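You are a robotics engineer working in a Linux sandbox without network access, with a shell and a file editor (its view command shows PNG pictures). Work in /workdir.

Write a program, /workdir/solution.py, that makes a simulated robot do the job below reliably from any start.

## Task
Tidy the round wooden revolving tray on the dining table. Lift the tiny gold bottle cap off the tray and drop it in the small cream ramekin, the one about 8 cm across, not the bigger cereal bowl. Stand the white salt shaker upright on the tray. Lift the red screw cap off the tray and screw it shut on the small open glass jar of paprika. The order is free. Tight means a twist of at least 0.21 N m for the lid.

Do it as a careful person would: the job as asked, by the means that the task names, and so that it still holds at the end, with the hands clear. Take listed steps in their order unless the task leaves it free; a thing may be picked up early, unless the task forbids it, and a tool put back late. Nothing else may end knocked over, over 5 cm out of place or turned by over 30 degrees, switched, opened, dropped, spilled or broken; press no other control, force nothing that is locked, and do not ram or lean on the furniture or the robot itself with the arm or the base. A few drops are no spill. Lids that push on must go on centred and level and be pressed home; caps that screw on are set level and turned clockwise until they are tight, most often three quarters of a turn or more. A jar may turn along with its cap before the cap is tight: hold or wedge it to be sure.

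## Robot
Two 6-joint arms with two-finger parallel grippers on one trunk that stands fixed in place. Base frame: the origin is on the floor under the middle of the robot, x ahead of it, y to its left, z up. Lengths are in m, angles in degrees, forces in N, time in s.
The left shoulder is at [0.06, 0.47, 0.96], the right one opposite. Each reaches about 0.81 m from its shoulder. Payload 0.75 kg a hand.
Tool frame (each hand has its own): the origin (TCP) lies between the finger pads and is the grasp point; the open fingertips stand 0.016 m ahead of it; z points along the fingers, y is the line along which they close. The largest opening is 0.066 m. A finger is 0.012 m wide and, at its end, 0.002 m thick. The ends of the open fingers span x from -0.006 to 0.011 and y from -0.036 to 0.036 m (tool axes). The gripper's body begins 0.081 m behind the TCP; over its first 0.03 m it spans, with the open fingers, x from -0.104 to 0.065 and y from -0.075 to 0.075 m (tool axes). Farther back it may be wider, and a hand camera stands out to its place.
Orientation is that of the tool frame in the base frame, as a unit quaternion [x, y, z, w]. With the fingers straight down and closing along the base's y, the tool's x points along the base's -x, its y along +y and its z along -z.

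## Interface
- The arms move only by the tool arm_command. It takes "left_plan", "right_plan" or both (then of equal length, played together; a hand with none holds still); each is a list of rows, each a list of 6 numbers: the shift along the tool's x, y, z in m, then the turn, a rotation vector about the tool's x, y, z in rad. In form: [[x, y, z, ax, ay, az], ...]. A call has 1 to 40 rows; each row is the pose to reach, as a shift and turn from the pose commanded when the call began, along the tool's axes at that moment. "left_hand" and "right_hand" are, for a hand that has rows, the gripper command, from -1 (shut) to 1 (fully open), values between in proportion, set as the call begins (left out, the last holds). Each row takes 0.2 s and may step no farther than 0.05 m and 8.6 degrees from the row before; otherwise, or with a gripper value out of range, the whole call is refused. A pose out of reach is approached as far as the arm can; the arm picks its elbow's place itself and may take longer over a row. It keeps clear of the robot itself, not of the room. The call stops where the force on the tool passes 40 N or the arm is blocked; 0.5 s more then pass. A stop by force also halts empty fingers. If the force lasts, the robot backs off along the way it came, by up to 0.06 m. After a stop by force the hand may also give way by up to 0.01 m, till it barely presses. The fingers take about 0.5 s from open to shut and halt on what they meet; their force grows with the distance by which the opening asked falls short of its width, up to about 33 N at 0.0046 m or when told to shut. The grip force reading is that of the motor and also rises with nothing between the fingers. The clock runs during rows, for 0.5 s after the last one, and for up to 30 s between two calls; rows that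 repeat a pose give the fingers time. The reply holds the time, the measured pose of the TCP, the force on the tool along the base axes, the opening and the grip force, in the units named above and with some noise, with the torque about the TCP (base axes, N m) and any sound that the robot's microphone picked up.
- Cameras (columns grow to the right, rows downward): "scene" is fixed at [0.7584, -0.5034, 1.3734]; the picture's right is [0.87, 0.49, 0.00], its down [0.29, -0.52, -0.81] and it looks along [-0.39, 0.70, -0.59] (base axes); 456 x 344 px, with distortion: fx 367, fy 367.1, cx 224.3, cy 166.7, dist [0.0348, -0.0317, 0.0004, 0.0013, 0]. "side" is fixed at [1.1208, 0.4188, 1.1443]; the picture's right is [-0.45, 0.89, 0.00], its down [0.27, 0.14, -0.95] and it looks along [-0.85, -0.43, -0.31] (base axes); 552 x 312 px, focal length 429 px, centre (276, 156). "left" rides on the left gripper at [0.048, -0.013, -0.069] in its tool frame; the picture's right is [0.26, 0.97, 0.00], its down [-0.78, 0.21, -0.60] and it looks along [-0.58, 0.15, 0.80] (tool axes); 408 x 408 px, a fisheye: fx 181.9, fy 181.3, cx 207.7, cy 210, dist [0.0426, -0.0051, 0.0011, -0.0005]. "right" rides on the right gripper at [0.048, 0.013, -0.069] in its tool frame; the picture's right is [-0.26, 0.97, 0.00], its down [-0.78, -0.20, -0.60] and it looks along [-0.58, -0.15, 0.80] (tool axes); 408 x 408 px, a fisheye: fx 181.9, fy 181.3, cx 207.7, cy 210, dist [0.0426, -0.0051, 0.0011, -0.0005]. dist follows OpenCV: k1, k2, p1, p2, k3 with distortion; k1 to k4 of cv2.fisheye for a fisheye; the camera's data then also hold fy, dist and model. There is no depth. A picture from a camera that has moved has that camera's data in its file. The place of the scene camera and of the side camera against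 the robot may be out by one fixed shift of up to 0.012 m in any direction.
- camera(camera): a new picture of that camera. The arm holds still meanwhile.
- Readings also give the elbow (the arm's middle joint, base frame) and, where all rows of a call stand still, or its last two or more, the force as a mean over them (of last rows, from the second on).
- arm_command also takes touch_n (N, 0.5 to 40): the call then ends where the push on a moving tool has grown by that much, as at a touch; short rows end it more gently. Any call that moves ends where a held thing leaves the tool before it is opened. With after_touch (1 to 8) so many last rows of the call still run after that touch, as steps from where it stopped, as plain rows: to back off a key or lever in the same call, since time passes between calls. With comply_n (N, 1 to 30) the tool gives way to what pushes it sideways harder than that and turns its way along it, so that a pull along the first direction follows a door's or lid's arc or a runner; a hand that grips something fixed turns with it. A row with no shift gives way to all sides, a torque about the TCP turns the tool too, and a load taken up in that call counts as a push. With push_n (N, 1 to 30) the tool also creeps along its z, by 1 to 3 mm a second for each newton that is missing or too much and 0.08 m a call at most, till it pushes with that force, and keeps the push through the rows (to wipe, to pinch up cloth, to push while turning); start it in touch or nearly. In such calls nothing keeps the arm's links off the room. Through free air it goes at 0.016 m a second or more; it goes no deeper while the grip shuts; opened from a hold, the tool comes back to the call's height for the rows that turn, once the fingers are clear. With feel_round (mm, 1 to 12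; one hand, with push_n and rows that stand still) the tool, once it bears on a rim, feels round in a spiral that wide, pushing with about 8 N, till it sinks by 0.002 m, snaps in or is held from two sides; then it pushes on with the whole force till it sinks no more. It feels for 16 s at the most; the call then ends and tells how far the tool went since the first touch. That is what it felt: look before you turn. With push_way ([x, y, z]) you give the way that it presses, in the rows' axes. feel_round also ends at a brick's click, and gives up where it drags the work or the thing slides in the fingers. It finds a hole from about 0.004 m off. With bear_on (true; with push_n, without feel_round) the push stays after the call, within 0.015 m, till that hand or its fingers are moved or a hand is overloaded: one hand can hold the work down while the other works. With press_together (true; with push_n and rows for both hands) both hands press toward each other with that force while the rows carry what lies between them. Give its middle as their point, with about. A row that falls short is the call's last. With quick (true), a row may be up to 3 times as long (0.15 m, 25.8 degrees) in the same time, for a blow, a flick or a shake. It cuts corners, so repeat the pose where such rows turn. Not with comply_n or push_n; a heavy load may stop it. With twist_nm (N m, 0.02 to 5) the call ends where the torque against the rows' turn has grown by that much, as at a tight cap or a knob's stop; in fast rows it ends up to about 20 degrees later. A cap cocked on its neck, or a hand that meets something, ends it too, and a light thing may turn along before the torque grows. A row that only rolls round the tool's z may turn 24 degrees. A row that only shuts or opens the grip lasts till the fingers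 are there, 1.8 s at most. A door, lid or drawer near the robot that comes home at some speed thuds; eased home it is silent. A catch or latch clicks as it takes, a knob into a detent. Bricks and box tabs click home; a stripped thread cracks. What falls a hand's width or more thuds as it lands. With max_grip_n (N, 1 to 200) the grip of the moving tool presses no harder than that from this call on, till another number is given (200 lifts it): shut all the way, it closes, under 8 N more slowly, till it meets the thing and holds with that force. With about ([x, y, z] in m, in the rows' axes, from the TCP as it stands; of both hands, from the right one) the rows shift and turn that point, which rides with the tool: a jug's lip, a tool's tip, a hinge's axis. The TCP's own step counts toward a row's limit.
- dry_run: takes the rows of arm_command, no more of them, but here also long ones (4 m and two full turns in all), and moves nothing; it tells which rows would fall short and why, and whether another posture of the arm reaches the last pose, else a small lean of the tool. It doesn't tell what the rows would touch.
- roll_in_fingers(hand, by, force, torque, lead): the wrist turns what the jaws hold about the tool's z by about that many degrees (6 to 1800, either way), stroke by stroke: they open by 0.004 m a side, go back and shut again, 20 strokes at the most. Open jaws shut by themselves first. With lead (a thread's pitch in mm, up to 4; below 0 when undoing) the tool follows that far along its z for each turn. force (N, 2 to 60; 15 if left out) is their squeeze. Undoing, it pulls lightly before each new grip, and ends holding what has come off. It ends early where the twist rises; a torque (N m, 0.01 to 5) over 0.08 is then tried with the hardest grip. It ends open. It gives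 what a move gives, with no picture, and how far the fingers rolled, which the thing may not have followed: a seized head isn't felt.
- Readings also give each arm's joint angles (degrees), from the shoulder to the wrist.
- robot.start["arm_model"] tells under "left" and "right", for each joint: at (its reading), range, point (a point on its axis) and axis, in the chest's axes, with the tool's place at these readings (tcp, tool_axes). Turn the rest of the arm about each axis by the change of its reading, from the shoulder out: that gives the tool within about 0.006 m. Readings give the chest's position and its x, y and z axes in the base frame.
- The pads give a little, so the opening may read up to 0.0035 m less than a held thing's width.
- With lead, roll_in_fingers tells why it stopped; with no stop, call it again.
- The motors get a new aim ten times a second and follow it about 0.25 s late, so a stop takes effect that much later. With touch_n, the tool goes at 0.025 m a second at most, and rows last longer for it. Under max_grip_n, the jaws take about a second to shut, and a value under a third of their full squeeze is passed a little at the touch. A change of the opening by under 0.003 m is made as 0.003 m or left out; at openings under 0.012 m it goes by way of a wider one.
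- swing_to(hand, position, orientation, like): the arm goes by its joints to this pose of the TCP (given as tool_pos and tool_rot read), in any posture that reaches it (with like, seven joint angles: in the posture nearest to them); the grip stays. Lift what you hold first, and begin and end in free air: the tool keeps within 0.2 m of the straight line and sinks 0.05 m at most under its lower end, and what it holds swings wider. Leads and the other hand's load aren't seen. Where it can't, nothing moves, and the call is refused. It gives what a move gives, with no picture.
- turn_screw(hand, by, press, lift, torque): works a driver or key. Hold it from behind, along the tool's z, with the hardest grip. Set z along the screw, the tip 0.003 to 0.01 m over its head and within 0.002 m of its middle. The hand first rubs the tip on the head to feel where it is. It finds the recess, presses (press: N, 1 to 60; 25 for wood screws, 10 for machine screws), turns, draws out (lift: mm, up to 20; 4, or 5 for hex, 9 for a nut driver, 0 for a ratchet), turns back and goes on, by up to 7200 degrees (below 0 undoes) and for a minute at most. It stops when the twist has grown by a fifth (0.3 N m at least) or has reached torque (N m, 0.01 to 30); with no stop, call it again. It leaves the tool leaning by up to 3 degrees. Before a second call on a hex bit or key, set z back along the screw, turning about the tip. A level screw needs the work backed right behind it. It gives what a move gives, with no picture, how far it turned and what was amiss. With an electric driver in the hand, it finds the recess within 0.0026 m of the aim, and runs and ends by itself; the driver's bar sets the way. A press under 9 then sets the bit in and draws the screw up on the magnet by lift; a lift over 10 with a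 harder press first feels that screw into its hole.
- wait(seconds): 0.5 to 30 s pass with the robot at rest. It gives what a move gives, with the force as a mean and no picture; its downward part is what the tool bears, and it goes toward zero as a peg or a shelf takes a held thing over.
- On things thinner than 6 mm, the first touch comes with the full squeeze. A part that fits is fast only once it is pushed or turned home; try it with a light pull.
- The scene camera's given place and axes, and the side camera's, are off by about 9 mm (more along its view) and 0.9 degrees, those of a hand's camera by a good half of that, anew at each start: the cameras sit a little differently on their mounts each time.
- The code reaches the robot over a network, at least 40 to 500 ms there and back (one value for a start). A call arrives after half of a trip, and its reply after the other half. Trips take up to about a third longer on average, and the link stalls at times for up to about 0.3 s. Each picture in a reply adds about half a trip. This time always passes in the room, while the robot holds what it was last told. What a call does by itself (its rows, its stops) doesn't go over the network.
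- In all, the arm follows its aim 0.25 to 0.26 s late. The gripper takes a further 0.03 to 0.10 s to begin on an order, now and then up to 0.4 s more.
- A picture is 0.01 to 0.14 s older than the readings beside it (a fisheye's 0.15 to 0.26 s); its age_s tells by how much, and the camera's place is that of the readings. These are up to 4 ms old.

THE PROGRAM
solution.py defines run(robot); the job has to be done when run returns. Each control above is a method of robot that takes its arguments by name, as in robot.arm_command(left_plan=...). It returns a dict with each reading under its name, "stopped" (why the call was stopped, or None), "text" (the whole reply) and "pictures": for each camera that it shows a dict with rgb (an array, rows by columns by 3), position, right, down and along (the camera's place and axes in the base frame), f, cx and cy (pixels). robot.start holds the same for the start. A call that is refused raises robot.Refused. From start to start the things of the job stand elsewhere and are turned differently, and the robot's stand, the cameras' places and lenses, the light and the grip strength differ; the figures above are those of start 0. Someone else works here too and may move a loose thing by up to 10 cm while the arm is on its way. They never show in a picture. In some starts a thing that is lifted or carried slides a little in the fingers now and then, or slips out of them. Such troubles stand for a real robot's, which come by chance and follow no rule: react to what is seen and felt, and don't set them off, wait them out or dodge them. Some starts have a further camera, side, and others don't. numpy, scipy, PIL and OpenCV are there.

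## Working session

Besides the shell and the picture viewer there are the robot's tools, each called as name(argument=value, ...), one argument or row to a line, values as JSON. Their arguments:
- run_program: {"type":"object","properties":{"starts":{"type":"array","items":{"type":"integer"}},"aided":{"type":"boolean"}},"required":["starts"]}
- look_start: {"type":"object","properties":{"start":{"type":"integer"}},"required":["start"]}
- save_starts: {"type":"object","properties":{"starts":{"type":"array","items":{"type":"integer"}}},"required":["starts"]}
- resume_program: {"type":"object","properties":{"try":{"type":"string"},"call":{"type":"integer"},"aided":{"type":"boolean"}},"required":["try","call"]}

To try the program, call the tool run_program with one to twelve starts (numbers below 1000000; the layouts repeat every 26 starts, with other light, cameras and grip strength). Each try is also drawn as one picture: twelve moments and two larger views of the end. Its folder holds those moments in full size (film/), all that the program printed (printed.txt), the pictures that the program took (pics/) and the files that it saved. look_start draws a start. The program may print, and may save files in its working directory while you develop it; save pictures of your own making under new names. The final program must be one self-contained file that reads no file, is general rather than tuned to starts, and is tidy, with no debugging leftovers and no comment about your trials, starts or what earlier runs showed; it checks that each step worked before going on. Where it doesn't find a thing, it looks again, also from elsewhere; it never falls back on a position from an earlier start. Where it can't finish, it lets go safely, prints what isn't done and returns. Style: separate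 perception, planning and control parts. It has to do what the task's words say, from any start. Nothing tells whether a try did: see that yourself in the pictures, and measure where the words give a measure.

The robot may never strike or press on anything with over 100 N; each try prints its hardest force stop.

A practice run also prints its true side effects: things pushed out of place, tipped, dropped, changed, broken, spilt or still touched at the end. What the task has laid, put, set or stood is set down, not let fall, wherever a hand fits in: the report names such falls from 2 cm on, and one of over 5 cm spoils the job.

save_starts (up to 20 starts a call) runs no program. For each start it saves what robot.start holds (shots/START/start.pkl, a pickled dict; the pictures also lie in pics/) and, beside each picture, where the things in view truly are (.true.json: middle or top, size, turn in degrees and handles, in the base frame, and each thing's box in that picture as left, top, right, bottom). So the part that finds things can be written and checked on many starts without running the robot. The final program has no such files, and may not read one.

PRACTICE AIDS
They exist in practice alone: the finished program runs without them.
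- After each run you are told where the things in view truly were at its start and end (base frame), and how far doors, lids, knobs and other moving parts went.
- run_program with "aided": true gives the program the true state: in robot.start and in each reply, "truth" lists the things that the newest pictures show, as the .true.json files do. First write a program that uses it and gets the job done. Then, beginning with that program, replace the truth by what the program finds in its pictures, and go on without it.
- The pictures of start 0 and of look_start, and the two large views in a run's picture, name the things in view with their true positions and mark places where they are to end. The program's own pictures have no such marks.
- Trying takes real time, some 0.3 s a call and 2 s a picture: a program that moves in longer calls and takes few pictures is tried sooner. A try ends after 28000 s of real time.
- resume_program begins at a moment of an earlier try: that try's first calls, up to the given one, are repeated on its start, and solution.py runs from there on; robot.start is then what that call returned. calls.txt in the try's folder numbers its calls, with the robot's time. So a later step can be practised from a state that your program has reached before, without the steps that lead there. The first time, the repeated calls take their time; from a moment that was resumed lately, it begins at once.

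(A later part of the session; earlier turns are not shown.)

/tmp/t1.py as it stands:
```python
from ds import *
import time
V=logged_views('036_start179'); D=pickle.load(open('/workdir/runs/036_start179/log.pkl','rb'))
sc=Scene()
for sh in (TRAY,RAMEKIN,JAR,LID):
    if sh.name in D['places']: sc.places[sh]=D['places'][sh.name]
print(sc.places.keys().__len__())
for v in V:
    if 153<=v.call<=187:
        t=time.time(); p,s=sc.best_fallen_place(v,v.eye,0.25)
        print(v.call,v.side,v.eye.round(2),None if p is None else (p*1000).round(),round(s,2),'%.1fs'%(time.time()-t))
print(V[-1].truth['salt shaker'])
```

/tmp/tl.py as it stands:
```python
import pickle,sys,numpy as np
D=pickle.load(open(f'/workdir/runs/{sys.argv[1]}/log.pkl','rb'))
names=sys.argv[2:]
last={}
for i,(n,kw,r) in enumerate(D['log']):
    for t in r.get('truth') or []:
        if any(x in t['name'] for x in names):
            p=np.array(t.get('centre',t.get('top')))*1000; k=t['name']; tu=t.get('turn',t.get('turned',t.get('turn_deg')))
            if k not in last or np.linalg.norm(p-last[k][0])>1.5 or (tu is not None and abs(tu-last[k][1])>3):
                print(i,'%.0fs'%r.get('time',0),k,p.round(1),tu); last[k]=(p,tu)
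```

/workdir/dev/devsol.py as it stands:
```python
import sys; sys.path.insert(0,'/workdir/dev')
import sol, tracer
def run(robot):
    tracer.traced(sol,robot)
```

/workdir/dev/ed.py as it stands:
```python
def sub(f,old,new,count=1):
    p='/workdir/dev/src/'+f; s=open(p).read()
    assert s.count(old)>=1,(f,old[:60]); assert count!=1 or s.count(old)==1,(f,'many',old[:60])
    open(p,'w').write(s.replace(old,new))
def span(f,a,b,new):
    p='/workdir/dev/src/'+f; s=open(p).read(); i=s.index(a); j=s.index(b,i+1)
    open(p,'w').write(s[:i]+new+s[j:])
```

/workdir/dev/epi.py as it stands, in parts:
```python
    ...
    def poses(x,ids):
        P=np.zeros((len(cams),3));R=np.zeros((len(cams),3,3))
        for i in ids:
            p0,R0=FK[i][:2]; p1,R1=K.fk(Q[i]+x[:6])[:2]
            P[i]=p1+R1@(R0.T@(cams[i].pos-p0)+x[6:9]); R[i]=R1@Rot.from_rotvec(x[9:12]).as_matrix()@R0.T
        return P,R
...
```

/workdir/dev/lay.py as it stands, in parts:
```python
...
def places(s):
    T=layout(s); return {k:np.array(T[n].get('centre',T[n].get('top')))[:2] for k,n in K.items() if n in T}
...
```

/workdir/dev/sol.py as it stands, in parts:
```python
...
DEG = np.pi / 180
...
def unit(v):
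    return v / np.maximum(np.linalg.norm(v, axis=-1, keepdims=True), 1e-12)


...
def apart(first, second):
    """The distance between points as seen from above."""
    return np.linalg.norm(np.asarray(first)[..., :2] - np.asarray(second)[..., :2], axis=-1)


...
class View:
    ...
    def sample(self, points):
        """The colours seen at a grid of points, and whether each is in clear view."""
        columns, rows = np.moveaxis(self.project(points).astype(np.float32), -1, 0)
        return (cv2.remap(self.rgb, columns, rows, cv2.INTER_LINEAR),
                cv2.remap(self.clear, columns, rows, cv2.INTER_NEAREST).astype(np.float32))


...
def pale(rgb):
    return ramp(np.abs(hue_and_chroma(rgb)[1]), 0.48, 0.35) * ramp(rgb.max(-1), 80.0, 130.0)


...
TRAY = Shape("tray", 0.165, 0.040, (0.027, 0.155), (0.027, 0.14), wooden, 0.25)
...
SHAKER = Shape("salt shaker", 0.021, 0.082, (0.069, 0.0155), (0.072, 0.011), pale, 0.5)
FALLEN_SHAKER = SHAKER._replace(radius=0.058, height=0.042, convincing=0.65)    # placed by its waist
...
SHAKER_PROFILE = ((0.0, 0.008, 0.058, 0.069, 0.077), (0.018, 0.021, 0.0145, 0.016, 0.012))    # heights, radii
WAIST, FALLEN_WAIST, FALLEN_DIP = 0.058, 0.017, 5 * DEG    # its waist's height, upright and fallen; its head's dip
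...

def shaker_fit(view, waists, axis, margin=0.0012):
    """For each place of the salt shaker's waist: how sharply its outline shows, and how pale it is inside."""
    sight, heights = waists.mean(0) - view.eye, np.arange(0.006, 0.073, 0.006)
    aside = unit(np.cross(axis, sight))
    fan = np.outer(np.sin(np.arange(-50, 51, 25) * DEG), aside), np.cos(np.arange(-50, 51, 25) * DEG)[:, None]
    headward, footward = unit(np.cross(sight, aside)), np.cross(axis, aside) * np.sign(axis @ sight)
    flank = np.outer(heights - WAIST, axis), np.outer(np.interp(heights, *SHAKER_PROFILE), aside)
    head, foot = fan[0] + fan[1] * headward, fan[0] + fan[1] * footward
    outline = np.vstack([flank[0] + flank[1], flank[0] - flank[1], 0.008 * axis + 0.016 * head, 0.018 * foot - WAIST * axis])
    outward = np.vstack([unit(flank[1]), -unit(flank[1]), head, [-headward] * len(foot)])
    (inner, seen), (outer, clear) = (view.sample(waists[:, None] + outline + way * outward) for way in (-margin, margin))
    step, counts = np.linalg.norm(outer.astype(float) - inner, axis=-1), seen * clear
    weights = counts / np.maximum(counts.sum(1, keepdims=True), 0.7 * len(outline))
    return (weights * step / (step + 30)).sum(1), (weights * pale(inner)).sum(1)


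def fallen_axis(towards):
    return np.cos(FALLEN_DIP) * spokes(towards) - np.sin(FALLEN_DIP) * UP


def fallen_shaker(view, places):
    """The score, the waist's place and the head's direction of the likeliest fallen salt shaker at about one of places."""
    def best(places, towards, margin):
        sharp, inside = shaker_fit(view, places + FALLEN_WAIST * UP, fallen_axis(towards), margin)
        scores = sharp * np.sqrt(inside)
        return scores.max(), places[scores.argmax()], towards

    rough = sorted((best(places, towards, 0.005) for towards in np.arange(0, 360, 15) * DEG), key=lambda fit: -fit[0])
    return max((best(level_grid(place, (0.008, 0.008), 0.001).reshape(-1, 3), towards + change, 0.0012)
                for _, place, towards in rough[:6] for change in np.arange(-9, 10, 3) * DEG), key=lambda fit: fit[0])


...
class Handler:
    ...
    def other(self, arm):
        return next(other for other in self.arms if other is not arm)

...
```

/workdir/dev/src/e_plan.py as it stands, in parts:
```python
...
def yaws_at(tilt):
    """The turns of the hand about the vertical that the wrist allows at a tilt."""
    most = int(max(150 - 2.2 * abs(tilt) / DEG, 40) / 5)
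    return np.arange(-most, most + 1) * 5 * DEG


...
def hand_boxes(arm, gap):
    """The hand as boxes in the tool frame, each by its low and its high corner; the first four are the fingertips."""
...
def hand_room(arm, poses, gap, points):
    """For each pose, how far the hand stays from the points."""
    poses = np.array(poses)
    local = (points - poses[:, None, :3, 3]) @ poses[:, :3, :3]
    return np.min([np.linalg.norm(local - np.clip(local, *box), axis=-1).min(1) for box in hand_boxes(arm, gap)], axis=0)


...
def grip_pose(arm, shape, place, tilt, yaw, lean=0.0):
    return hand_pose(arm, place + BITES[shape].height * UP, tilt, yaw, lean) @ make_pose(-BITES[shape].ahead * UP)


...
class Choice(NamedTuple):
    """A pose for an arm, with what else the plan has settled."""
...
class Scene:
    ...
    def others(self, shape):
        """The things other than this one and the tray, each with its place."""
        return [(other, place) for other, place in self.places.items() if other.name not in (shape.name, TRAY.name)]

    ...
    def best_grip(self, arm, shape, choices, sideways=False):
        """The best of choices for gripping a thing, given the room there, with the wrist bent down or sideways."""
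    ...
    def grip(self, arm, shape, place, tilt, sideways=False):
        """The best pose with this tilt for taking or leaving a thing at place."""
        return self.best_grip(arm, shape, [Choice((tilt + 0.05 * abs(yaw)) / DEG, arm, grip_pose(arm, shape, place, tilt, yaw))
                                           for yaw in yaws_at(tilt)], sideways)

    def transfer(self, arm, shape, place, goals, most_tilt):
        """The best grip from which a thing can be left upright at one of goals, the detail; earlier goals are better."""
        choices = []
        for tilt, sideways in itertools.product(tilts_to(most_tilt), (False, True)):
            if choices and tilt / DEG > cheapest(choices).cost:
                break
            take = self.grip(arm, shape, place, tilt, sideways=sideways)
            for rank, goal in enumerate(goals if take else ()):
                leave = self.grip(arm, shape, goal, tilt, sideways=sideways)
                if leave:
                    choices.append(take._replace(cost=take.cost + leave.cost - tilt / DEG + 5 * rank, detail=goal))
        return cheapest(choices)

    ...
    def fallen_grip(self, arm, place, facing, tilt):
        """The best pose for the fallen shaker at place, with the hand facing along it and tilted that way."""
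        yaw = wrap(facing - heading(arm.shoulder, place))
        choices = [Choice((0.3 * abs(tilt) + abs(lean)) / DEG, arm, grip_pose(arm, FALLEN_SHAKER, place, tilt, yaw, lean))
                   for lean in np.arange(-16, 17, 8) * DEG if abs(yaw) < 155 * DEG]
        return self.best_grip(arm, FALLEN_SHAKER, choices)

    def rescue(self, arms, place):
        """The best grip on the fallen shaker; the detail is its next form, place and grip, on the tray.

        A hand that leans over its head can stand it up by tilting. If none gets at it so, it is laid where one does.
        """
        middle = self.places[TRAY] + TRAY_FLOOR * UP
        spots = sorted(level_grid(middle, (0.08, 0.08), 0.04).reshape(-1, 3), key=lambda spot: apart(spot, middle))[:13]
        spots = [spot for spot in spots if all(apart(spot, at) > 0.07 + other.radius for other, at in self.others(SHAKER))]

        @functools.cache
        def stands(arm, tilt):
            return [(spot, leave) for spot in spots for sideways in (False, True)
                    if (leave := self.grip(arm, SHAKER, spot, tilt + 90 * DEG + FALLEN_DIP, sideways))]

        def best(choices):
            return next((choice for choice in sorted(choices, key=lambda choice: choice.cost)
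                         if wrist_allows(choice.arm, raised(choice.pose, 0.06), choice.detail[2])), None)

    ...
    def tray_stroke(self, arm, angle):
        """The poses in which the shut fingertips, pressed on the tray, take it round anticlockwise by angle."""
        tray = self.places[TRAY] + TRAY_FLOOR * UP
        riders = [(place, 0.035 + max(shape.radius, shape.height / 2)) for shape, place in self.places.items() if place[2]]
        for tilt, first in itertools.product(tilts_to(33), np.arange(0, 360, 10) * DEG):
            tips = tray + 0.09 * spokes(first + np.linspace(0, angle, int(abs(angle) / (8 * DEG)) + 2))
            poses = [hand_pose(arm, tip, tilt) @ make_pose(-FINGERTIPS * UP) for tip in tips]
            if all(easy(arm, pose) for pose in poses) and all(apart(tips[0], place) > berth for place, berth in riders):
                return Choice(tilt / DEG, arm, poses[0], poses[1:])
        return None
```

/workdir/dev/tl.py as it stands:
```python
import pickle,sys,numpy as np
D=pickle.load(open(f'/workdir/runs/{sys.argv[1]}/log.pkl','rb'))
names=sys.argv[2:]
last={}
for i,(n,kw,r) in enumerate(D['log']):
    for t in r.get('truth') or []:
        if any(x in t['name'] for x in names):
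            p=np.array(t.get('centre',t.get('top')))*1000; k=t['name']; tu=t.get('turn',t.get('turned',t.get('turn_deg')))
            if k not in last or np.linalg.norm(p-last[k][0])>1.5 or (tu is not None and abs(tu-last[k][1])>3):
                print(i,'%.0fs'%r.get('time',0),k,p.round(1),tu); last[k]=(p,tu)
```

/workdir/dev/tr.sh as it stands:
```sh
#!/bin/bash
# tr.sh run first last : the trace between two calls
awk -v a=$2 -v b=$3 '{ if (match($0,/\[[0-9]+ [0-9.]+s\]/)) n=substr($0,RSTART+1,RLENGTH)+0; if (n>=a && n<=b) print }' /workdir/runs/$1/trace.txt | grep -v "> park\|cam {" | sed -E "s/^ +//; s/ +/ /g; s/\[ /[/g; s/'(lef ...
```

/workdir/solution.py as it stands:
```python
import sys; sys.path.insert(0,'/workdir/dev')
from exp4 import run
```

```bash
cd /workdir; cat > /tmp/e3.py <<'E'
from ed import *
span('d_find.py','def shaker_fit(','def fallen_axis','''def shaker_outline(axis, sight):
    """Points on the salt shaker's outline along a line of sight, from its waist; the outward direction at each."""
    heights, fan = np.arange(0.006, 0.073, 0.006), np.arange(-50, 51, 25) * DEG
    aside = unit(np.cross(axis, sight))
    headward, footward = unit(np.cross(sight, aside)), np.cross(axis, aside) * np.sign(axis @ sight)
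    spine, flank = np.outer(heights - WAIST, axis), np.outer(np.interp(heights, *SHAKER_PROFILE), aside)
    head, foot = (np.outer(np.sin(fan), aside) + np.outer(np.cos(fan), way) for way in (headward, footward))
    return (np.vstack([spine + flank, spine - flank, 0.008 * axis + 0.016 * head, 0.018 * foot - WAIST * axis]),
            np.vstack([unit(flank), -unit(flank), head, [-headward] * len(foot)]))


def shaker_fit(view, waists, axis, margin=0.0012):
    """For each place of the salt shaker's waist: how sharply its outline shows, and how pale it is inside."""
    outline, outward = shaker_outline(axis, waists.mean(0) - view.eye)
    inner, seen = view.sample(waists[:, None] + outline - margin * outward)
    outer, clear = view.sample(waists[:, None] + outline + margin * outward)
    step, counts = np.linalg.norm(outer.astype(float) - inner, axis=-1), seen * clear
    weights = counts / np.maximum(counts.sum(1, keepdims=True), 0.7 * len(outline))
    return (weights * step / (step + 30)).sum(1), (weights * pale(inner)).sum(1)


''')
sub('d_find.py','"""The score, the waist\'s place and the head\'s direction of the likeliest fallen salt shaker at about one of places."""','"""The score, the waist\'s place and the head\'s direction of the likeliest fallen salt shaker near places."""')
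sub('e_plan.py','''    return np.min([np.linalg.norm(local - np.clip(local, *box), axis=-1).min(1) for box in hand_boxes(arm, gap)], axis=0)
''','''    rooms = [np.linalg.norm(local - np.clip(local, *box), axis=-1).min(1) for box in hand_boxes(arm, gap)]
    return np.min(rooms, axis=0)
''')
sub('e_plan.py','''        return self.best_grip(arm, shape, [Choice((tilt + 0.05 * abs(yaw)) / DEG, arm, grip_pose(arm, shape, place, tilt, yaw))
                                           for yaw in yaws_at(tilt)], sideways)
''','''        choices = [Choice((tilt + 0.05 * abs(yaw)) / DEG, arm, grip_pose(arm, shape, place, tilt, yaw))
                   for yaw in yaws_at(tilt)]
        return self.best_grip(arm, shape, choices, sideways)
''')
sub('e_plan.py','"""The best grip from which a thing can be left upright at one of goals, the detail; earlier goals are better."""','"""The best grip from which a thing can be left upright at one of goals, the detail; the first is the best."""')
sub('e_plan.py','''        choices = [Choice((0.3 * abs(tilt) + abs(lean)) / DEG, arm, grip_pose(arm, FALLEN_SHAKER, place, tilt, yaw, lean))
                   for lean in np.arange(-16, 17, 8) * DEG if abs(yaw) < 155 * DEG]
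        return self.best_grip(arm, FALLEN_SHAKER, choices)
''','''        poses = {lean: grip_pose(arm, FALLEN_SHAKER, place, tilt, yaw, lean * DEG) for lean in range(-16, 17, 8)}
        choices = [Choice(0.3 * abs(tilt) / DEG + abs(lean), arm, pose) for lean, pose in poses.items()]
        return self.best_grip(arm, FALLEN_SHAKER, choices) if abs(yaw) < 155 * DEG else None
''')
sub('e_plan.py','''        spots = [spot for spot in spots if all(apart(spot, at) > 0.07 + other.radius for other, at in self.others(SHAKER))]
''','''        for other, taken in self.others(SHAKER):
            spots = [spot for spot in spots if apart(spot, taken) > 0.07 + other.radius]
''')
sub('e_plan.py','''        riders = [(place, 0.035 + max(shape.radius, shape.height / 2)) for shape, place in self.places.items() if place[2]]
''','''        riders = [(place, 0.035 + max(shape.radius, shape.height / 2))
                  for shape, place in self.others(TRAY) if place[2] > 0]
''')
E
PYTHONPATH=/workdir/dev:$PYTHONPATH python3 /tmp/e3.py; dev/build.sh; awk 'length>120 {print FILENAME": "FNR": "$0}' dev/src/*.py; cd dev; PYTHONPATH=/workdir/dev:$PYTHONPATH python3 /tmp/t1.py | sed -n 7,10p; cd ..; rm -rf dev/src_038; cp -r dev/src dev/src_038; cp dev/sol.py solution.py
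```

```text
160 right [ 0.39 -0.15  0.33] [ 450. -399.    0.] 0.45 1.1s
162 left [0.48 0.26 0.31] [668.  31.   0.] 0.72 0.4s
163 right [ 0.49 -0.26  0.3 ] [ 471. -449.    0.] 0.55 0.9s
165 left [0.56 0.35 0.32] [448. 416.   0.] 0.41 0.2s
```

run_program(
  starts=[182,183,184,185,186,187,188,189,190,191,192,193],
)

```text
start 182: the program ran to its end; ended at 369 s after 253 calls; force stops 0; side effects: none; picture: runs/038_start182/film.png
truly, at the start (base frame, m): bottle cap middle [0.661, 0.119, 0.78], turned 167.0 degrees; ramekin middle [0.332, 0.31, 0.77], turned 108.0 degrees; salt shaker middle [0.643, -0.132, 0.791], turned 64.0 degrees; middle of the revolving tray top [0.582, 0.054, 0.777], turned 45.0 degrees; spice jar middle [0.383, 0.087, 0.8], turned 165.0 degrees; lid middle [0.497, 0.068, 0.786], turned 45.0 degrees; revolving tray top middle [0.582, 0.054, 0.772], turned to -0.0 degrees (shut 0.0, open 360.0)
truly, at the end (base frame, m): bottle cap middle [0.333, 0.308, 0.759], turned -128.0 degrees; ramekin middle [0.332, 0.31, 0.77], turned 108.0 degrees; salt shaker middle [0.569, 0.026, 0.818], turned 153.0 degrees; middle of the revolving tray top [0.582, 0.054, 0.777], turned 47.0 degrees; spice jar middle [0.382, 0.089, 0.8], turned 164.0 degrees
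truly, parts that move: revolving tray top turns from 0 (shut) to 360 (open) degrees: -0 at the start, -0 to 2.2 on the way, 2.2 at the end

start 183: the program ran to its end; ended at 553 s after 336 calls; force stops 0; side effects: none; picture: runs/038_start183/film.png
truly, at the start (base frame, m): bottle cap middle [0.479, -0.226, 0.78], turned 80.0 degrees; ramekin middle [0.593, 0.075, 0.77], turned -78.0 degrees; salt shaker middle [0.425, -0.412, 0.791], turned -17.0 degrees; middle of the revolving tray top [0.45, -0.194, 0.777], turned 0.0 degrees; spice jar middle [0.318, 0.059, 0.8], turned 132.0 degrees; lid middle [0.4, -0.124, 0.786], turned 0.0 degrees; revolving tray top middle [0.45, -0.194, 0.772], turned to -0.0 degrees (shut 0.0, open 360.0); sugar tin lid middle [0.7, -0.484, 0.831], turned 0.0 degrees; sugar tin middle [0.7, -0.484, 0.787], turned 0.0 degrees
truly, at the end (base frame, m): bottle cap middle [0.597, 0.075, 0.759], turned -140.0 degrees; ramekin middle [0.593, 0.075, 0.77], turned -78.0 degrees; salt shaker middle [0.456, -0.198, 0.818], turned 9.0 degrees; middle of the revolving tray top [0.45, -0.194, 0.777], turned 2.0 degrees; spice jar middle [0.319, 0.061, 0.8], turned 133.0 degrees; mug middle [0.413, -0.696, 0.796], turned -160.0 degrees; revolving tray top middle [0.45, -0.194, 0.772], turned to 1.6 degrees (shut 0.0, open 360.0)
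truly, parts that move: revolving tray top turns from 0 (shut) to 360 (open) degrees: -0 at the start, -2 to 1.6 on the way, 1.6 at the end

start 184: the program ran to its end; ended at 429 s after 306 calls; force stops 0; side effects: none; picture: runs/038_start184/film.png
truly, at the start (base frame, m): bottle cap middle [0.508, 0.201, 0.78], turned 140.0 degrees; ramekin middle [0.39, 0.361, 0.77], turned 111.0 degrees; salt shaker middle [0.604, -0.108, 0.791], turned -63.0 degrees; middle of the revolving tray top [0.503, 0.134, 0.777], turned 45.0 degrees; spice jar middle [0.227, 0.334, 0.8], turned 21.0 degrees; lid middle [0.418, 0.148, 0.786], turned 45.0 degrees; revolving tray top middle [0.503, 0.134, 0.772], turned to -0.0 degrees (shut 0.0, open 360.0); blue dish cloth middle [0.621, 0.438, 0.751], its own corners [[0.843, 0.448, 0.751], [0.62, 0.652, 0.752], [0.41, 0.432, 0.751], [0.633, 0.227, 0.751]], 100% lying open
truly, at the end (base frame, m): bottle cap middle [0.394, 0.359, 0.759], turned 136.0 degrees; ramekin middle [0.39, 0.361, 0.77], turned 111.0 degrees; salt shaker middle [0.48, 0.102, 0.818], turned -28.0 degrees; middle of the revolving tray top [0.503, 0.134, 0.777], turned 44.0 degrees; spice jar middle [0.232, 0.334, 0.8], turned 22.0 degrees; lid middle [0.232, 0.334, 0.845], turned 146.0 degrees
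truly, parts that move: revolving tray top turns from 0 (shut) to 360 (open) degrees: -0 at the start, -0.7 to 0.1 on the way, -0.7 at the end

start 185: the program ran to its end; ended at 362 s after 259 calls; force stops 0; side effects: none; picture: runs/038_start185/film.png
truly, at the start (base frame, m): bottle cap middle [0.362, -0.273, 0.78], turned -41.0 degrees; ramekin middle [0.542, 0.026, 0.77], turned -174.0 degrees; salt shaker middle [0.39, -0.441, 0.791], turned -32.0 degrees; middle of the revolving tray top [0.45, -0.227, 0.777], turned 0.0 degrees; spice jar middle [0.341, -0.053, 0.8], turned 166.0 degrees; lid middle [0.4, -0.157, 0.786], turned 0.0 degrees; revolving tray top middle [0.45, -0.227, 0.772], turned to -0.0 degrees (shut 0.0, open 360.0); mug middle [0.413, -0.696, 0.796], turned -160.0 degrees
truly, at the end (base frame, m): bottle cap middle [0.544, 0.025, 0.759], turned -19.0 degrees; ramekin middle [0.542, 0.026, 0.77], turned -174.0 degrees; salt shaker middle [0.457, -0.227, 0.818], turned 13.0 degrees; middle of the revolving tray top [0.45, -0.227, 0.777], turned 0.0 degrees; spice jar middle [0.339, -0.054, 0.8], turned 165.0 degrees; mug middle [0.413, -0.696, 0.796], turned -160.0 degrees; revolving tray top middle [0.45, -0.227, 0.772], turned to 0.4 degrees (shut 0.0, open 360.0)
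truly, parts that move: revolving tray top turns from 0 (shut) to 360 (open) degrees: -0 at the start, -1.2 to 0.4 on the way, 0.4 at the end

start 186: the program ran to its end; ended at 380 s after 246 calls; force stops 0; side effects: none; picture: runs/038_start186/film.png
truly, at the start (base frame, m): bottle cap middle [0.593, 0.192, 0.78], turned -130.0 degrees; ramekin middle [0.387, 0.329, 0.77], turned -159.0 degrees; salt shaker middle [0.626, -0.173, 0.791], turned -161.0 degrees; middle of the revolving tray top [0.551, 0.085, 0.777], turned 45.0 degrees; spice jar middle [0.322, 0.145, 0.8], turned -2.0 degrees; lid middle [0.466, 0.1, 0.786], turned 45.0 degrees; revolving tray top middle [0.551, 0.085, 0.772], turned to -0.0 degrees (shut 0.0, open 360.0); blue dish cloth middle [0.656, 0.403, 0.751], its own corners [[0.878, 0.412, 0.751], [0.655, 0.617, 0.752], [0.445, 0.396, 0.751], [0.669, 0.192, 0.751]], 100% lying open
truly, at the end (base frame, m): bottle cap middle [0.389, 0.329, 0.759], turned -77.0 degrees; ramekin middle [0.387, 0.329, 0.77], turned -159.0 degrees; salt shaker middle [0.526, 0.049, 0.818], turned -141.0 degrees; middle of the revolving tray top [0.551, 0.085, 0.777], turned 44.0 degrees; spice jar middle [0.323, 0.142, 0.8], turned -2.0 degrees; lid middle [0.323, 0.142, 0.845], turned 136.0 degrees
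truly, parts that move: revolving tray top turns from 0 (shut) to 360 (open) degrees: -0 at the start, -0.9 to 0.2 on the way, -0.9 at the end

start 187: the program ran to its end; ended at 362 s after 261 calls; force stops 0; side effects: none; picture: runs/038_start187/film.png
truly, at the start (base frame, m): bottle cap middle [0.546, -0.021, 0.78], turned 22.0 degrees; ramekin middle [0.437, 0.229, 0.77], turned -39.0 degrees; salt shaker middle [0.626, -0.15, 0.791], turned 20.0 degrees; middle of the revolving tray top [0.586, 0.05, 0.777], turned 45.0 degrees; spice jar middle [0.339, 0.206, 0.8], turned -131.0 degrees; lid middle [0.501, 0.064, 0.786], turned 45.0 degrees; revolving tray top middle [0.586, 0.05, 0.772], turned to -0.0 degrees (shut 0.0, open 360.0)
truly, at the end (base frame, m): bottle cap middle [0.437, 0.232, 0.759], turned 21.0 degrees; ramekin middle [0.437, 0.229, 0.77], turned -39.0 degrees; salt shaker middle [0.561, 0.02, 0.818], turned 44.0 degrees; middle of the revolving tray top [0.586, 0.05, 0.777], turned 45.0 degrees; spice jar middle [0.335, 0.208, 0.8], turned -130.0 degrees; lid middle [0.335, 0.208, 0.845], turned 141.0 degrees
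truly, parts that move: revolving tray top turns from 0 (shut) to 360 (open) degrees: -0 at the start, -0.2 to 0.6 on the way, 0.1 at the end

start 188: the program ran to its end; ended at 403 s after 282 calls; force stops 0; side effects: none; picture: runs/038_start188/film.png
truly, at the start (base frame, m): bottle cap middle [0.405, -0.269, 0.78], turned 30.0 degrees; ramekin middle [0.434, 0.075, 0.77], turned -170.0 degrees; salt shaker middle [0.436, -0.476, 0.791], turned -126.0 degrees; middle of the revolving tray top [0.45, -0.238, 0.777], turned 0.0 degrees; spice jar middle [0.501, -0.018, 0.8], turned 68.0 degrees; lid middle [0.4, -0.168, 0.786], turned 0.0 degrees; revolving tray top middle [0.45, -0.238, 0.772], turned to -0.0 degrees (shut 0.0, open 360.0)
truly, at the end (base frame, m): bottle cap middle [0.439, 0.079, 0.759], turned 54.0 degrees; ramekin middle [0.434, 0.075, 0.77], turned -170.0 degrees; salt shaker middle [0.457, -0.239, 0.818], turned -95.0 degrees; middle of the revolving tray top [0.45, -0.238, 0.777], turned 1.0 degrees; spice jar middle [0.503, -0.017, 0.8], turned 67.0 degrees; mug middle [0.413, -0.696, 0.796], turned -160.0 degrees; revolving tray top middle [0.45, -0.238, 0.772], turned to 0.9 degrees (shut 0.0, open 360.0)
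truly, parts that move: revolving tray top turns from 0 (shut) to 360 (open) degrees: -0 at the start, -1.5 to 0.9 on the way, 0.9 at the end

start 189: the program ran to its end; ended at 307 s after 221 calls; force stops 0; side effects: none; picture: runs/038_start189/film.png
truly, at the start (base frame, m): bottle cap middle [0.573, 0.156, 0.78], turned 22.0 degrees; ramekin middle [0.292, 0.398, 0.77], turned -7.0 degrees; salt shaker middle [0.643, -0.113, 0.791], turned 141.0 degrees; middle of the revolving tray top [0.501, 0.135, 0.777], turned 45.0 degrees; spice jar middle [0.266, 0.197, 0.8], turned -97.0 degrees; lid middle [0.416, 0.149, 0.786], turned 45.0 degrees; revolving tray top middle [0.501, 0.135, 0.772], turned to -0.0 degrees (shut 0.0, open 360.0); blue dish cloth middle [0.621, 0.438, 0.751], its own corners [[0.843, 0.448, 0.751], [0.619, 0.652, 0.752], [0.41, 0.432, 0.751], [0.633, 0.228, 0.751]], 100% lying open
truly, at the end (base frame, m): bottle cap middle [0.293, 0.395, 0.759], turned 37.0 degrees; ramekin middle [0.292, 0.398, 0.77], turned -7.0 degrees; salt shaker middle [0.478, 0.101, 0.818], turned 163.0 degrees; middle of the revolving tray top [0.501, 0.135, 0.777], turned 45.0 degrees; spice jar middle [0.268, 0.195, 0.8], turned -98.0 degrees; lid middle [0.268, 0.195, 0.845], turned 134.0 degrees
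truly, parts that move: revolving tray top turns from 0 (shut) to 360 (open) degrees: -0 at the start, -0.8 to 0.3 on the way, -0.3 at the end

start 190: the program ran to its end; ended at 320 s after 217 calls; force stops 0; side effects: none; picture: runs/038_start190/film.png
truly, at the start (base frame, m): bottle cap middle [0.606, 0.175, 0.78], turned 36.0 degrees; ramekin middle [0.442, 0.327, 0.77], turned -34.0 degrees; salt shaker middle [0.635, -0.134, 0.791], turned -159.0 degrees; middle of the revolving tray top [0.54, 0.097, 0.777], turned 45.0 degrees; spice jar middle [0.256, 0.174, 0.8], turned 153.0 degrees; lid middle [0.455, 0.111, 0.786], turned 45.0 degrees; revolving tray top middle [0.54, 0.097, 0.772], turned to -0.0 degrees (shut 0.0, open 360.0); blue dish cloth middle [0.656, 0.403, 0.751], its own corners [[0.878, 0.412, 0.751], [0.655, 0.617, 0.752], [0.445, 0.396, 0.751], [0.669, 0.192, 0.751]], 100% lying open
truly, at the end (base frame, m): bottle cap middle [0.439, 0.329, 0.759], turned 47.0 degrees; ramekin middle [0.442, 0.327, 0.77], turned -34.0 degrees; salt shaker middle [0.518, 0.059, 0.818], turned -142.0 degrees; middle of the revolving tray top [0.54, 0.097, 0.777], turned 47.0 degrees; spice jar middle [0.256, 0.174, 0.8], turned 153.0 degrees; lid middle [0.256, 0.174, 0.845], turned 133.0 degrees
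truly, parts that move: revolving tray top turns from 0 (shut) to 360 (open) degrees: -0 at the start, -0 to 1.8 on the way, 1.7 at the end

start 191: the program ran to its end; ended at 435 s after 326 calls; force stops 0; side effects: none; picture: runs/038_start191/film.png
truly, at the start (base frame, m): bottle cap middle [0.524, 0.117, 0.78], turned -39.0 degrees; ramekin middle [0.374, 0.377, 0.77], turned 66.0 degrees; salt shaker middle [0.567, -0.119, 0.791], turned -62.0 degrees; middle of the revolving tray top [0.513, 0.123, 0.777], turned 45.0 degrees; spice jar middle [0.338, 0.249, 0.8], turned -143.0 degrees; lid middle [0.429, 0.137, 0.786], turned 45.0 degrees; revolving tray top middle [0.513, 0.123, 0.772], turned to -0.0 degrees (shut 0.0, open 360.0); blue dish cloth middle [0.621, 0.438, 0.751], its own corners [[0.843, 0.448, 0.751], [0.619, 0.652, 0.752], [0.41, 0.432, 0.751], [0.633, 0.228, 0.751]], 100% lying open
truly, at the end (base frame, m): bottle cap middle [0.369, 0.374, 0.759], turned -108.0 degrees; ramekin middle [0.374, 0.377, 0.77], turned 66.0 degrees; salt shaker middle [0.487, 0.086, 0.818], turned -18.0 degrees; middle of the revolving tray top [0.513, 0.123, 0.777], turned 49.0 degrees; spice jar middle [0.341, 0.247, 0.8], turned -145.0 degrees; lid middle [0.341, 0.247, 0.845], turned 137.0 degrees
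truly, parts that move: revolving tray top turns from 0 (shut) to 360 (open) degrees: -0 at the start, -0 to 3.7 on the way, 3.7 at the end

start 192: the program ran to its end; ended at 966 s after 695 calls; force stops 2, the hardest at 48 N; side effects: spice jar tipped; spice jar was pushed out of place; picture: runs/038_start192/film.png
truly, at the start (base frame, m): bottle cap middle [0.414, 0.113, 0.78], turned -63.0 degrees; ramekin middle [0.337, 0.393, 0.77], turned 47.0 degrees; salt shaker middle [0.542, -0.068, 0.791], turned -60.0 degrees; middle of the revolving tray top [0.436, 0.201, 0.777], turned 45.0 degrees; spice jar middle [0.285, 0.315, 0.8], turned -52.0 degrees; lid middle [0.351, 0.215, 0.786], turned 45.0 degrees; revolving tray top middle [0.436, 0.201, 0.772], turned to -0.0 degrees (shut 0.0, open 360.0); blue dish cloth middle [0.621, 0.438, 0.751], its own corners [[0.843, 0.448, 0.751], [0.619, 0.652, 0.752], [0.41, 0.432, 0.751], [0.633, 0.228, 0.751]], 100% lying open
truly, at the end (base frame, m): bottle cap middle [0.34, 0.391, 0.759], turned -16.0 degrees; ramekin middle [0.337, 0.393, 0.77], turned 47.0 degrees; salt shaker middle [0.437, 0.195, 0.818], turned -48.0 degrees; middle of the revolving tray top [0.439, 0.198, 0.777], turned 51.0 degrees; spice jar middle [0.312, 0.175, 0.798], turned 10.0 degrees; lid middle [0.304, 0.218, 0.798], turned -170.0 degrees; revolving tray top middle [0.439, 0.198, 0.772], turned to 5.7 degrees (shut 0.0, open 360.0)
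truly, parts that move: revolving tray top turns from 0 (shut) to 360 (open) degrees: -0 at the start, -0 to 6.3 on the way, 5.7 at the end
Not done: the jar is not back in its place, because the jar is not where it was.

start 193: the program ran to its end; ended at 506 s after 342 calls; force stops 0; side effects: none; picture: runs/038_start193/film.png
truly, at the start (base frame, m): bottle cap middle [0.477, 0.108, 0.78], turned 92.0 degrees; ramekin middle [0.414, 0.41, 0.77], turned -116.0 degrees; salt shaker middle [0.585, -0.083, 0.791], turned -105.0 degrees; middle of the revolving tray top [0.521, 0.186, 0.777], turned 45.0 degrees; spice jar middle [0.276, 0.331, 0.8], turned -105.0 degrees; lid middle [0.436, 0.2, 0.786], turned 45.0 degrees; revolving tray top middle [0.521, 0.186, 0.772], turned to -0.0 degrees (shut 0.0, open 360.0)
truly, at the end (base frame, m): bottle cap middle [0.415, 0.41, 0.759], turned 124.0 degrees; ramekin middle [0.414, 0.41, 0.77], turned -116.0 degrees; salt shaker middle [0.525, 0.19, 0.818], turned -97.0 degrees; middle of the revolving tray top [0.521, 0.186, 0.777], turned 43.0 degrees; spice jar middle [0.277, 0.331, 0.8], turned -105.0 degrees; lid middle [0.277, 0.331, 0.845], turned 150.0 degrees
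truly, parts that move: revolving tray top turns from 0 (shut) to 360 (open) degrees: -0 at the start, -1.7 to 1.6 on the way, -1.7 at the end
```

```bash
cd /workdir; ls runs/038_start192 runs/038_start192/film | head -40; grep -n -i "stop\|force" runs/038_start192/calls.txt | head; sed -n 1,5p runs/038_start192/calls.txt | cut -c1-200
```

```text
runs/038_start192:
calls.txt
film
film.png
pics
printed.txt
solution.py

runs/038_start192/film:
00_0s.png
01_43s.png
02_91s.png
03_128s.png
04_185s.png
05_229s.png
06_317s.png
07_391s.png
08_544s.png
09_745s.png
10_828s.png
11_966s.png
1 2.9 s arm_command
2 3.1 s camera
3 3.4 s camera
4 6.3 s arm_command
5 6.5 s camera
```

View /workdir/runs/038_start192/film.png

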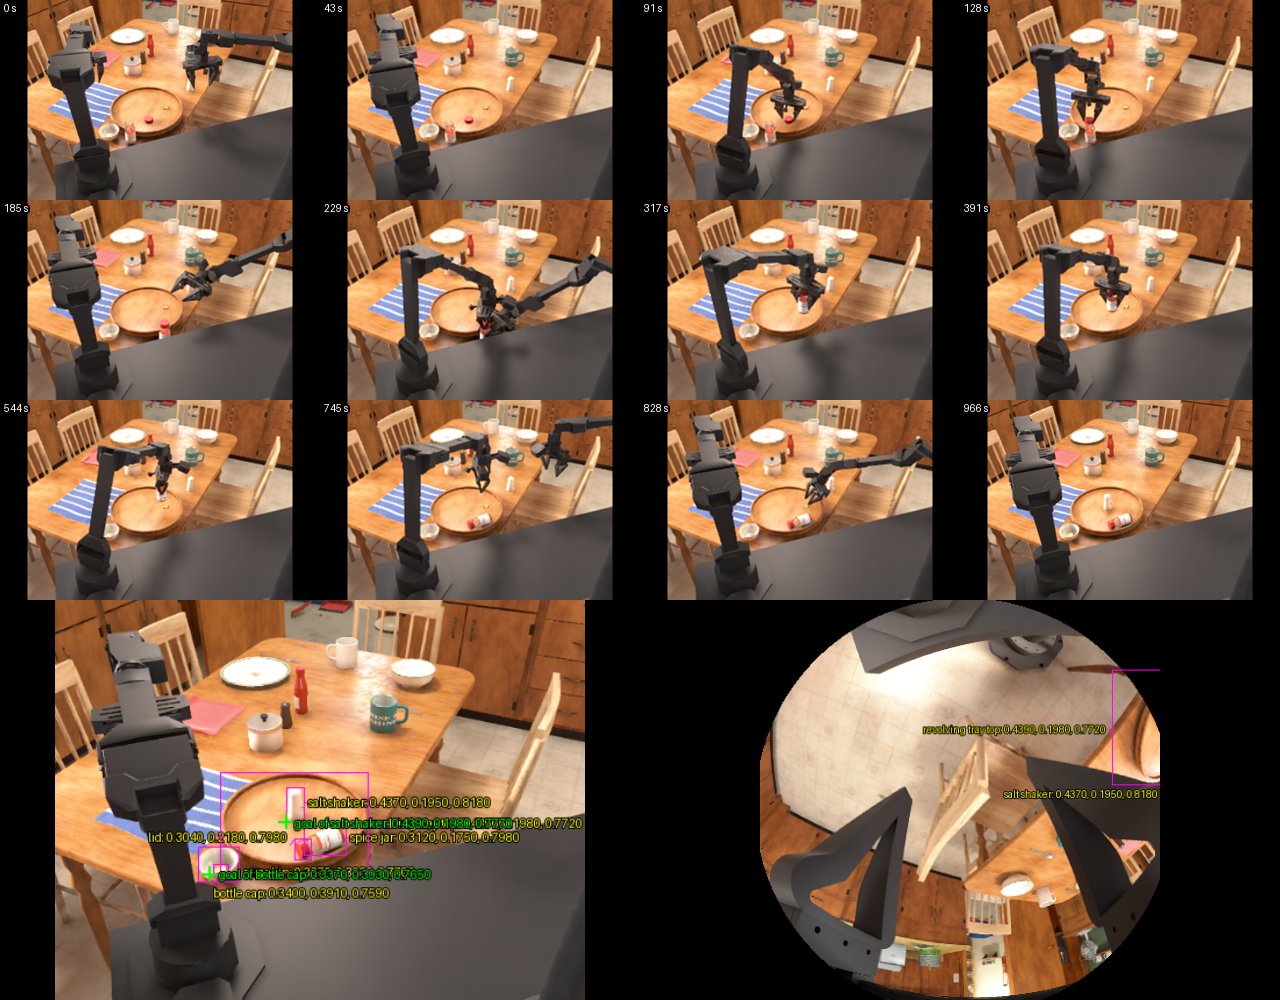

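```bash
cd /workdir; cp dev/devsol.py solution.py
```

```text
(no output)
```

run_program(
  starts=[192],
  aided=true,
)

```text
start 192: the program ran to its end; ended at 1362 s after 873 calls; force stops 3, the hardest at 50 N; side effects: spice jar tipped; spice jar was pushed out of place; picture: runs/039_start192/film.png
truly, at the start (base frame, m): bottle cap middle [0.414, 0.113, 0.78], turned -63.0 degrees; ramekin middle [0.337, 0.393, 0.77], turned 47.0 degrees; salt shaker middle [0.542, -0.068, 0.791], turned -60.0 degrees; middle of the revolving tray top [0.436, 0.201, 0.777], turned 45.0 degrees; spice jar middle [0.285, 0.315, 0.8], turned -52.0 degrees; lid middle [0.351, 0.215, 0.786], turned 45.0 degrees; revolving tray top middle [0.436, 0.201, 0.772], turned to -0.0 degrees (shut 0.0, open 360.0); blue dish cloth middle [0.621, 0.438, 0.751], its own corners [[0.843, 0.448, 0.751], [0.619, 0.652, 0.752], [0.41, 0.432, 0.751], [0.633, 0.228, 0.751]], 100% lying open
truly, at the end (base frame, m): bottle cap middle [0.421, 0.109, 0.78], turned -61.0 degrees; ramekin middle [0.337, 0.393, 0.77], turned 47.0 degrees; salt shaker middle [0.444, 0.201, 0.818], turned -46.0 degrees; middle of the revolving tray top [0.438, 0.199, 0.777], turned 48.0 degrees; spice jar middle [0.524, 0.203, 0.798], turned -172.0 degrees; lid middle [0.518, 0.247, 0.798], turned 8.0 degrees; revolving tray top middle [0.438, 0.199, 0.772], turned to 2.6 degrees (shut 0.0, open 360.0)
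truly, parts that move: revolving tray top turns from 0 (shut) to 360 (open) degrees: -0 at the start, -0 to 4.7 on the way, 2.6 at the end
[192] T: the jar met nothing to stand on
[202] T: a move was stopped (stopped in row 2 (left hand): the force on the tool passed its limit at 40 N (the readings are from after the stop); the commanded pose is now the measured one)
[205] T: a move was stopped (stopped in row 2 (left hand): the force on the tool passed its limit at 50 N (the readings are from after the stop); the commanded pose is now the measured one)
[208] T: a move was stopped (stopped in row 2 (left hand): the force on the tool passed its limit at 47 N (the readings are from after the stop); the commanded pose is now the measured one)
[216] T: the jar is not where it was
[227] T: the jar met nothing to stand on
[238] T: the jar met nothing to stand on
[249] T: the jar met nothing to stand on
[257] T: the jar is not where it was
[268] T: the jar met nothing to stand on
[279] T: the jar met nothing to stand on
[290] T: the jar met nothing to stand on
[298] T: the jar is not where it was
[309] T: the jar met nothing to stand on
[320] T: the jar met nothing to stand on
[331] T: the jar met nothing to stand on
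[339] T: the jar is not where it was
[350] T: the jar met nothing to stand on
[361] T: the jar met nothing to stand on
[372] T: the jar met nothing to stand on
[380] T: the jar is not where it was
[391] T: the jar met nothing to stand on
[402] T: the jar met nothing to stand on
[413] T: the jar met nothing to stand on
[421] T: the jar is not where it was
[432] T: the jar met nothing to stand on
[443] T: the jar met nothing to stand on
[454] T: the jar met nothing to stand on
[462] T: the jar is not where it was
[473] T: the jar met nothing to stand on
[484] T: the jar met nothing to stand on
[495] T: the jar met nothing to stand on
Not done: the jar is not back in its place, because the jar is not where it was.
[506] T: the bottle cap is not where it was
[517] T: the jar met nothing to stand on
[528] T: the jar met nothing to stand on
[539] T: the jar met nothing to stand on
[539] T: the bottle cap is not where it was
[622] T: the bottle cap is not to be seen
[688] T: the bottle cap is not to be seen
[755] T: the bottle cap is not to be seen
[821] T: no hand gets at the bottle cap
[829] T: no hand gets at the bottle cap
[833] T: no hand gets at the bottle cap
Not done: the bottle cap is not in the ramekin, because no hand gets at the bottle cap.
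calls 874 pics 206 time 1361
```

```bash
cd /workdir; dev/tr.sh 039_start192 158 218 120; python3 dev/tl.py 039_start192 "spice jar" "middle of the revolving tray" | head -40
```

```text
[158 237.6s] arm1 r p[239.8 179.4 67.4] t85 y35 l-0 F[4 3 0] T-0.01 g41.1 
[159 238.9s] arm2 {h: 0.82} r p[239.3 179.8 67.5] t85 y35 l-0 F[3 3 0] T0.04 g60.2 
[160 240.8s] arm6 r p[250. 131.7 88.1] t85 y37 l1 F[8 18 -11] T-0.08 g60.2 
[161 242.1s] arm2 {h: 1.0} r p[250.1 130.9 87.5] t84 y38 l1 F[6 14 -12] T-0.07 g65.9 
[162 243.4s] arm3 l p[235.7 181.1 167.7] t-0 y-105 l0 F[3 -1 -10] T0.03 g65.9 
[163 248.4s] arm21 l p[314.7 452.7 331.9] t1 y-5 l-1 F[4 -2 -8] T-0.04 g65.9 
[164 249.9s] arm4 l p[308.3 467. 331.1] t0 y0 l-1 F[13 -2 5] T-0.03 g65.9 
[165 252.4s] arm9 r p[251.7 130.3 218.5] t84 y38 l0 F[4 6 -8] T-0.04 g65.9 
[166 254.7s] swi {'hand': 'right'} r p[578.3 -225. 298.4] t58 y-1 l-12 F[15 10 -2] T0.06 g65.9 
[167 257.1s] swi {'hand': 'right'} r p[314.2 -469.8 325. ] t-1 y-0 l-0 F[13 2 6] T-0.04 g65.9 
> restore_jar()
> shift_jar([287.6 315.1 0. ])
> pick(jar)
> approach(jar)
[168 260.3s] arm11 l p[240.5 184.1 162.8] t0 y35 l0 F[-5 10 0] T0.03 g65.9 
[169 261.6s] arm3 l p[238.8 184.3 155.4] t0 y35 l0 F[2 0 6] T-0.04 g65.9 
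= best_place(jar) -> ([237.2 182.7 0. ] 0.675) err [-0.8 1.7]
= approach -> Choice(2 left t0 y35)
> straddle_tall(left jar P[237.2 182.7 66. ])
[171 263.6s] arm4 l p[236.6 182.4 126.5] t0 y35 l0 F[1 -1 7] T-0.12 g65.9 
> stays(jar)
= stays -> True
[173 265.4s] arm4 l p[237. 182.8 105.8] t0 y35 l0 F[0 -1 7] T-0.03 g65.9 
> stays(jar)
= stays -> True
[175 267.1s] arm3 l p[237.8 181.8 87. ] t-0 y35 l0 F[1 -2 6] T-0.08 g65.9 
> stays(jar)
= stays -> True
[177 268.8s] arm3 l p[237.1 182.8 74.5] t-0 y35 l0 F[1 -1 6] T0.01 g65.9 
[178 270.1s] arm3 l p[237.9 182.4 64.9] t-0 y35 l0 F[-1 -1 6] T0.04 g65.9 
[179 271.4s] arm2 {h: -1.0} l p[238.2 182.5 64.6] t-0 y35 l0 F[-2 0 7] T0.04 g42.6 
= pick -> Choice(2 left t0 y35)
[180 272.8s] arm3 l p[238. 183.5 67.2] t-1 y35 l1 F[0 0 -12] T-0.01 g42.6 
[181 277.5s] arm20 l p[286.4 315.9 71.1] t-1 y11 l0 F[-13 7 2] T0.08 g42.4 
> land(left P[288.6 315. 64.6])
[182 278.7s] arm2 l p[287.9 316.1 69.3] t-0 y11 l0 F[-6 4 9] T0.03 g42.4 
[183 279.8s] arm2 l p[289.5 315.4 68.2] t0 y11 l-0 F[-6 3 17] T0.05 g42.4 
[184 280.9s] arm2 l p[289.9 315.1 67.1] t1 y11 l-0 F[-3 2 22] T0.03 g42.4 
[185 282.0s] arm2 l p[290.6 314.8 65.5] t1 y11 l-0 F[-3 3 23] T0.01 g42.4 
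[186 283.1s] arm2 l p[290.5 314.7 62.5] t1 y11 l-0 F[-8 4 20] T-0.05 g42.4 
[187 284.2s] arm2 l p[290.2 314.5 59.4] t0 y11 l-0 F[-6 2 22] T-0.08 g42.2 
[188 285.3s] arm2 l p[290.8 314.1 57. ] t1 y11 l-0 F[-3 2 22] T-0.04 g42.2 
[189 286.4s] arm2 l p[291.3 313.8 54.7] t1 y11 l-0 F[-5 2 22] T-0.09 g42.1 
[190 287.5s] arm2 l p[291.7 313.3 52.8] t1 y10 l-0 F[-3 0 23] T-0.09 g42.1 
[191 288.6s] arm2 l p[292.1 313.2 51.1] t1 y10 l-0 F[-2 -1 24] T-0.14 g42.1 
[192 289.7s] arm2 l p[292.4 313.1 48.5] t1 y10 l-0 F[-5 0 23] T-0.20 g41.9 
TROUBLE in land(left P[288.6 315. 64.6]): the jar met nothing to stand on
> let_go()
> land(left P[292.4 313.1 44.5])
[193 290.9s] arm2 l p[292.5 313. 48.4] t1 y10 l-0 F[-6 1 19] T0.06 g41.9 
[194 291.9s] arm2 l p[293.1 312.6 46.9] t1 y10 l-0 F[-5 1 20] T-0.02 g41.6 
[195 293.1s] arm2 l p[293.9 312. 44.8] t2 y10 l-0 F[-5 -1 20] T-0.02 g41.4 
[196 294.2s] arm2 l p[295. 311.6 43.3] t2 y10 l-0 F[-4 0 24] T-0.00 g41.3 
[197 295.3s] arm2 l p[295.5 311.5 41.1] t2 y10 l-0 F[-4 2 24] T0.00 g41.3 
[198 296.5s] arm2 l p[295.8 311.3 38.8] t2 y10 l-0 F[-2 0 24] T0.00 g41.3 
[199 297.6s] arm2 l p[296.3 311.2 35.7] t2 y10 l-0 F[-2 -2 23] T-0.03 g41.3 
[200 298.7s] arm2 l p[296.3 311.1 33.4] t2 y10 l-0 F[-2 0 22] T-0.01 g41.3 
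[201 299.8s] arm2 l p[296.6 311. 32.1] t2 y10 l-0 F[-4 3 29] T-0.01 g41.3 
[202 301.1s] arm2 l p[296.5 310.7 32.1] t2 y10 l-0 F[4 -1 4] T0.01 g41.3 STOP stopped in row 2 (left hand): the force on
TROUBLE in land(left P[292.4 313.1 44.5]): a move was stopped (stopped in row 2 (left hand): the force on the tool passe
> let_go()
> land(left P[296.5 310.7 28.1])
[203 302.2s] arm2 l p[296.6 311.1 32.1] t3 y10 l-0 F[0 -2 27] T-0.04 g41.3 
[204 303.3s] arm2 l p[296.9 311. 32.1] t3 y10 l-0 F[-1 4 35] T0.08 g41.3 
[205 304.4s] arm2 l p[296.9 310.6 32. ] t3 y10 l-0 F[3 -2 3] T0.03 g41.3 STOP stopped in row 2 (left hand): the force on
TROUBLE in land(left P[296.5 310.7 28.1]): a move was stopped (stopped in row 2 (left hand): the force on the tool passe
> let_go()
> land(left P[296.9 310.6 28. ])
[206 305.6s] arm2 l p[297.2 310.9 32.1] t3 y10 l-1 F[0 -1 27] T-0.09 g41.3 
[207 306.7s] arm2 l p[297.3 310.9 32.1] t3 y10 l-1 F[-3 2 35] T-0.06 g41.3 
[208 307.9s] arm2 l p[297.4 310.7 32.3] t3 y10 l-1 F[3 -2 4] T0.10 g41.3 STOP stopped in row 2 (left hand): the force on
TROUBLE in land(left P[296.9 310.6 28. ]): a move was stopped (stopped in row 2 (left hand): the force on the tool passe
> restore_jar()
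> search(jar)
> look_round(jar)
[209 310.1s] arm7 l p[295.6 311.2 128.5] t4 y10 l-1 F[2 -2 -13] T0.05 g41.3 
[210 312.7s] arm9 l p[237. 183.8 121.9] t-1 y-1 l-0 F[-6 11 -1] T0.04 g41.3 
[211 314.6s] arm6 l p[236.7 181.2 200.1] t-0 y-0 l-0 F[3 -3 -11] T-0.01 g41.3 
= best_place(jar) -> ([316.2 90.7 0. ] 0.160) err [86.2 -98.3]
[213 318.0s] arm11 l p[236.9 181. 201.1] t0 y70 l-0 F[8 -14 -2] T-0.03 g41.3 
= best_place(jar) -> ([325. 217. 27.] 0.199) err [98. 37.]
[215 323.2s] arm20 l p[237.4 182.8 198.4] t-0 y-70 l-0 F[6 -7 -1] T0.04 g41.3 
= best_place(jar) -> ([196.2 75.7 0. ] 0.186) err [-44.8 -115.3]
= look_round -> False
TROUBLE in search(jar): the jar is not where it was
> let_go()
> land(left P[237.4 182.8 194.4])
[217 324.9s] arm2 l p[237.6 182.1 194.1] t0 y-71 l0 F[-1 -1 5] T0.02 g41.3 
[218 326.0s] arm2 l p[237.9 181.7 190.2] t0 y-71 l0 F[0 -1 6] T-0.01 g41.3 
0 0s middle of the revolving tray [436. 201. 777.] None
0 0s spice jar [285. 315. 800.] None
78 127s spice jar [283. 315. 800.] None
81 131s spice jar [285. 315. 800.] None
85 136s spice jar [286. 314. 801.] None
87 139s spice jar [284. 316. 800.] None
100 155s spice jar [285. 318. 800.] None
101 157s spice jar [286. 319. 807.] None
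102 162s spice jar [239. 183. 808.] None
103 163s spice jar [239. 183. 804.] None
104 164s spice jar [240. 181. 802.] None
105 165s spice jar [240. 182. 800.] None
126 197s spice jar [238. 182. 800.] None
180 273s spice jar [238. 183. 803.] None
181 278s spice jar [286. 316. 803.] None
182 279s spice jar [288. 316. 801.] None
187 284s spice jar [287. 315. 800.] None
196 294s middle of the revolving tray [438. 199. 777.] None
209 310s spice jar [285. 316. 896.] None
210 313s spice jar [231. 191. 889.] None
211 315s spice jar [230. 189. 967.] None
213 318s spice jar [227. 180. 968.] None
215 323s spice jar [241. 190. 965.] None
217 325s spice jar [242. 190. 961.] None
218 326s spice jar [242. 189. 957.] None
219 327s spice jar [242. 189. 955.] None
220 328s spice jar [242. 189. 953.] None
221 329s spice jar [242. 189. 950.] None
222 330s spice jar [242. 189. 948.] None
223 332s spice jar [242. 189. 946.] None
224 333s spice jar [242. 189. 943.] None
225 334s spice jar [242. 189. 939.] None
226 335s spice jar [242. 189. 937.] None
227 336s spice jar [242. 189. 934.] None
228 337s spice jar [243. 188. 931.] None
229 338s spice jar [243. 188. 928.] None
230 340s spice jar [242. 188. 924.] None
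231 341s spice jar [242. 189. 922.] None
232 342s spice jar [242. 188. 919.] None
233 343s spice jar [242. 188. 916.] None
```

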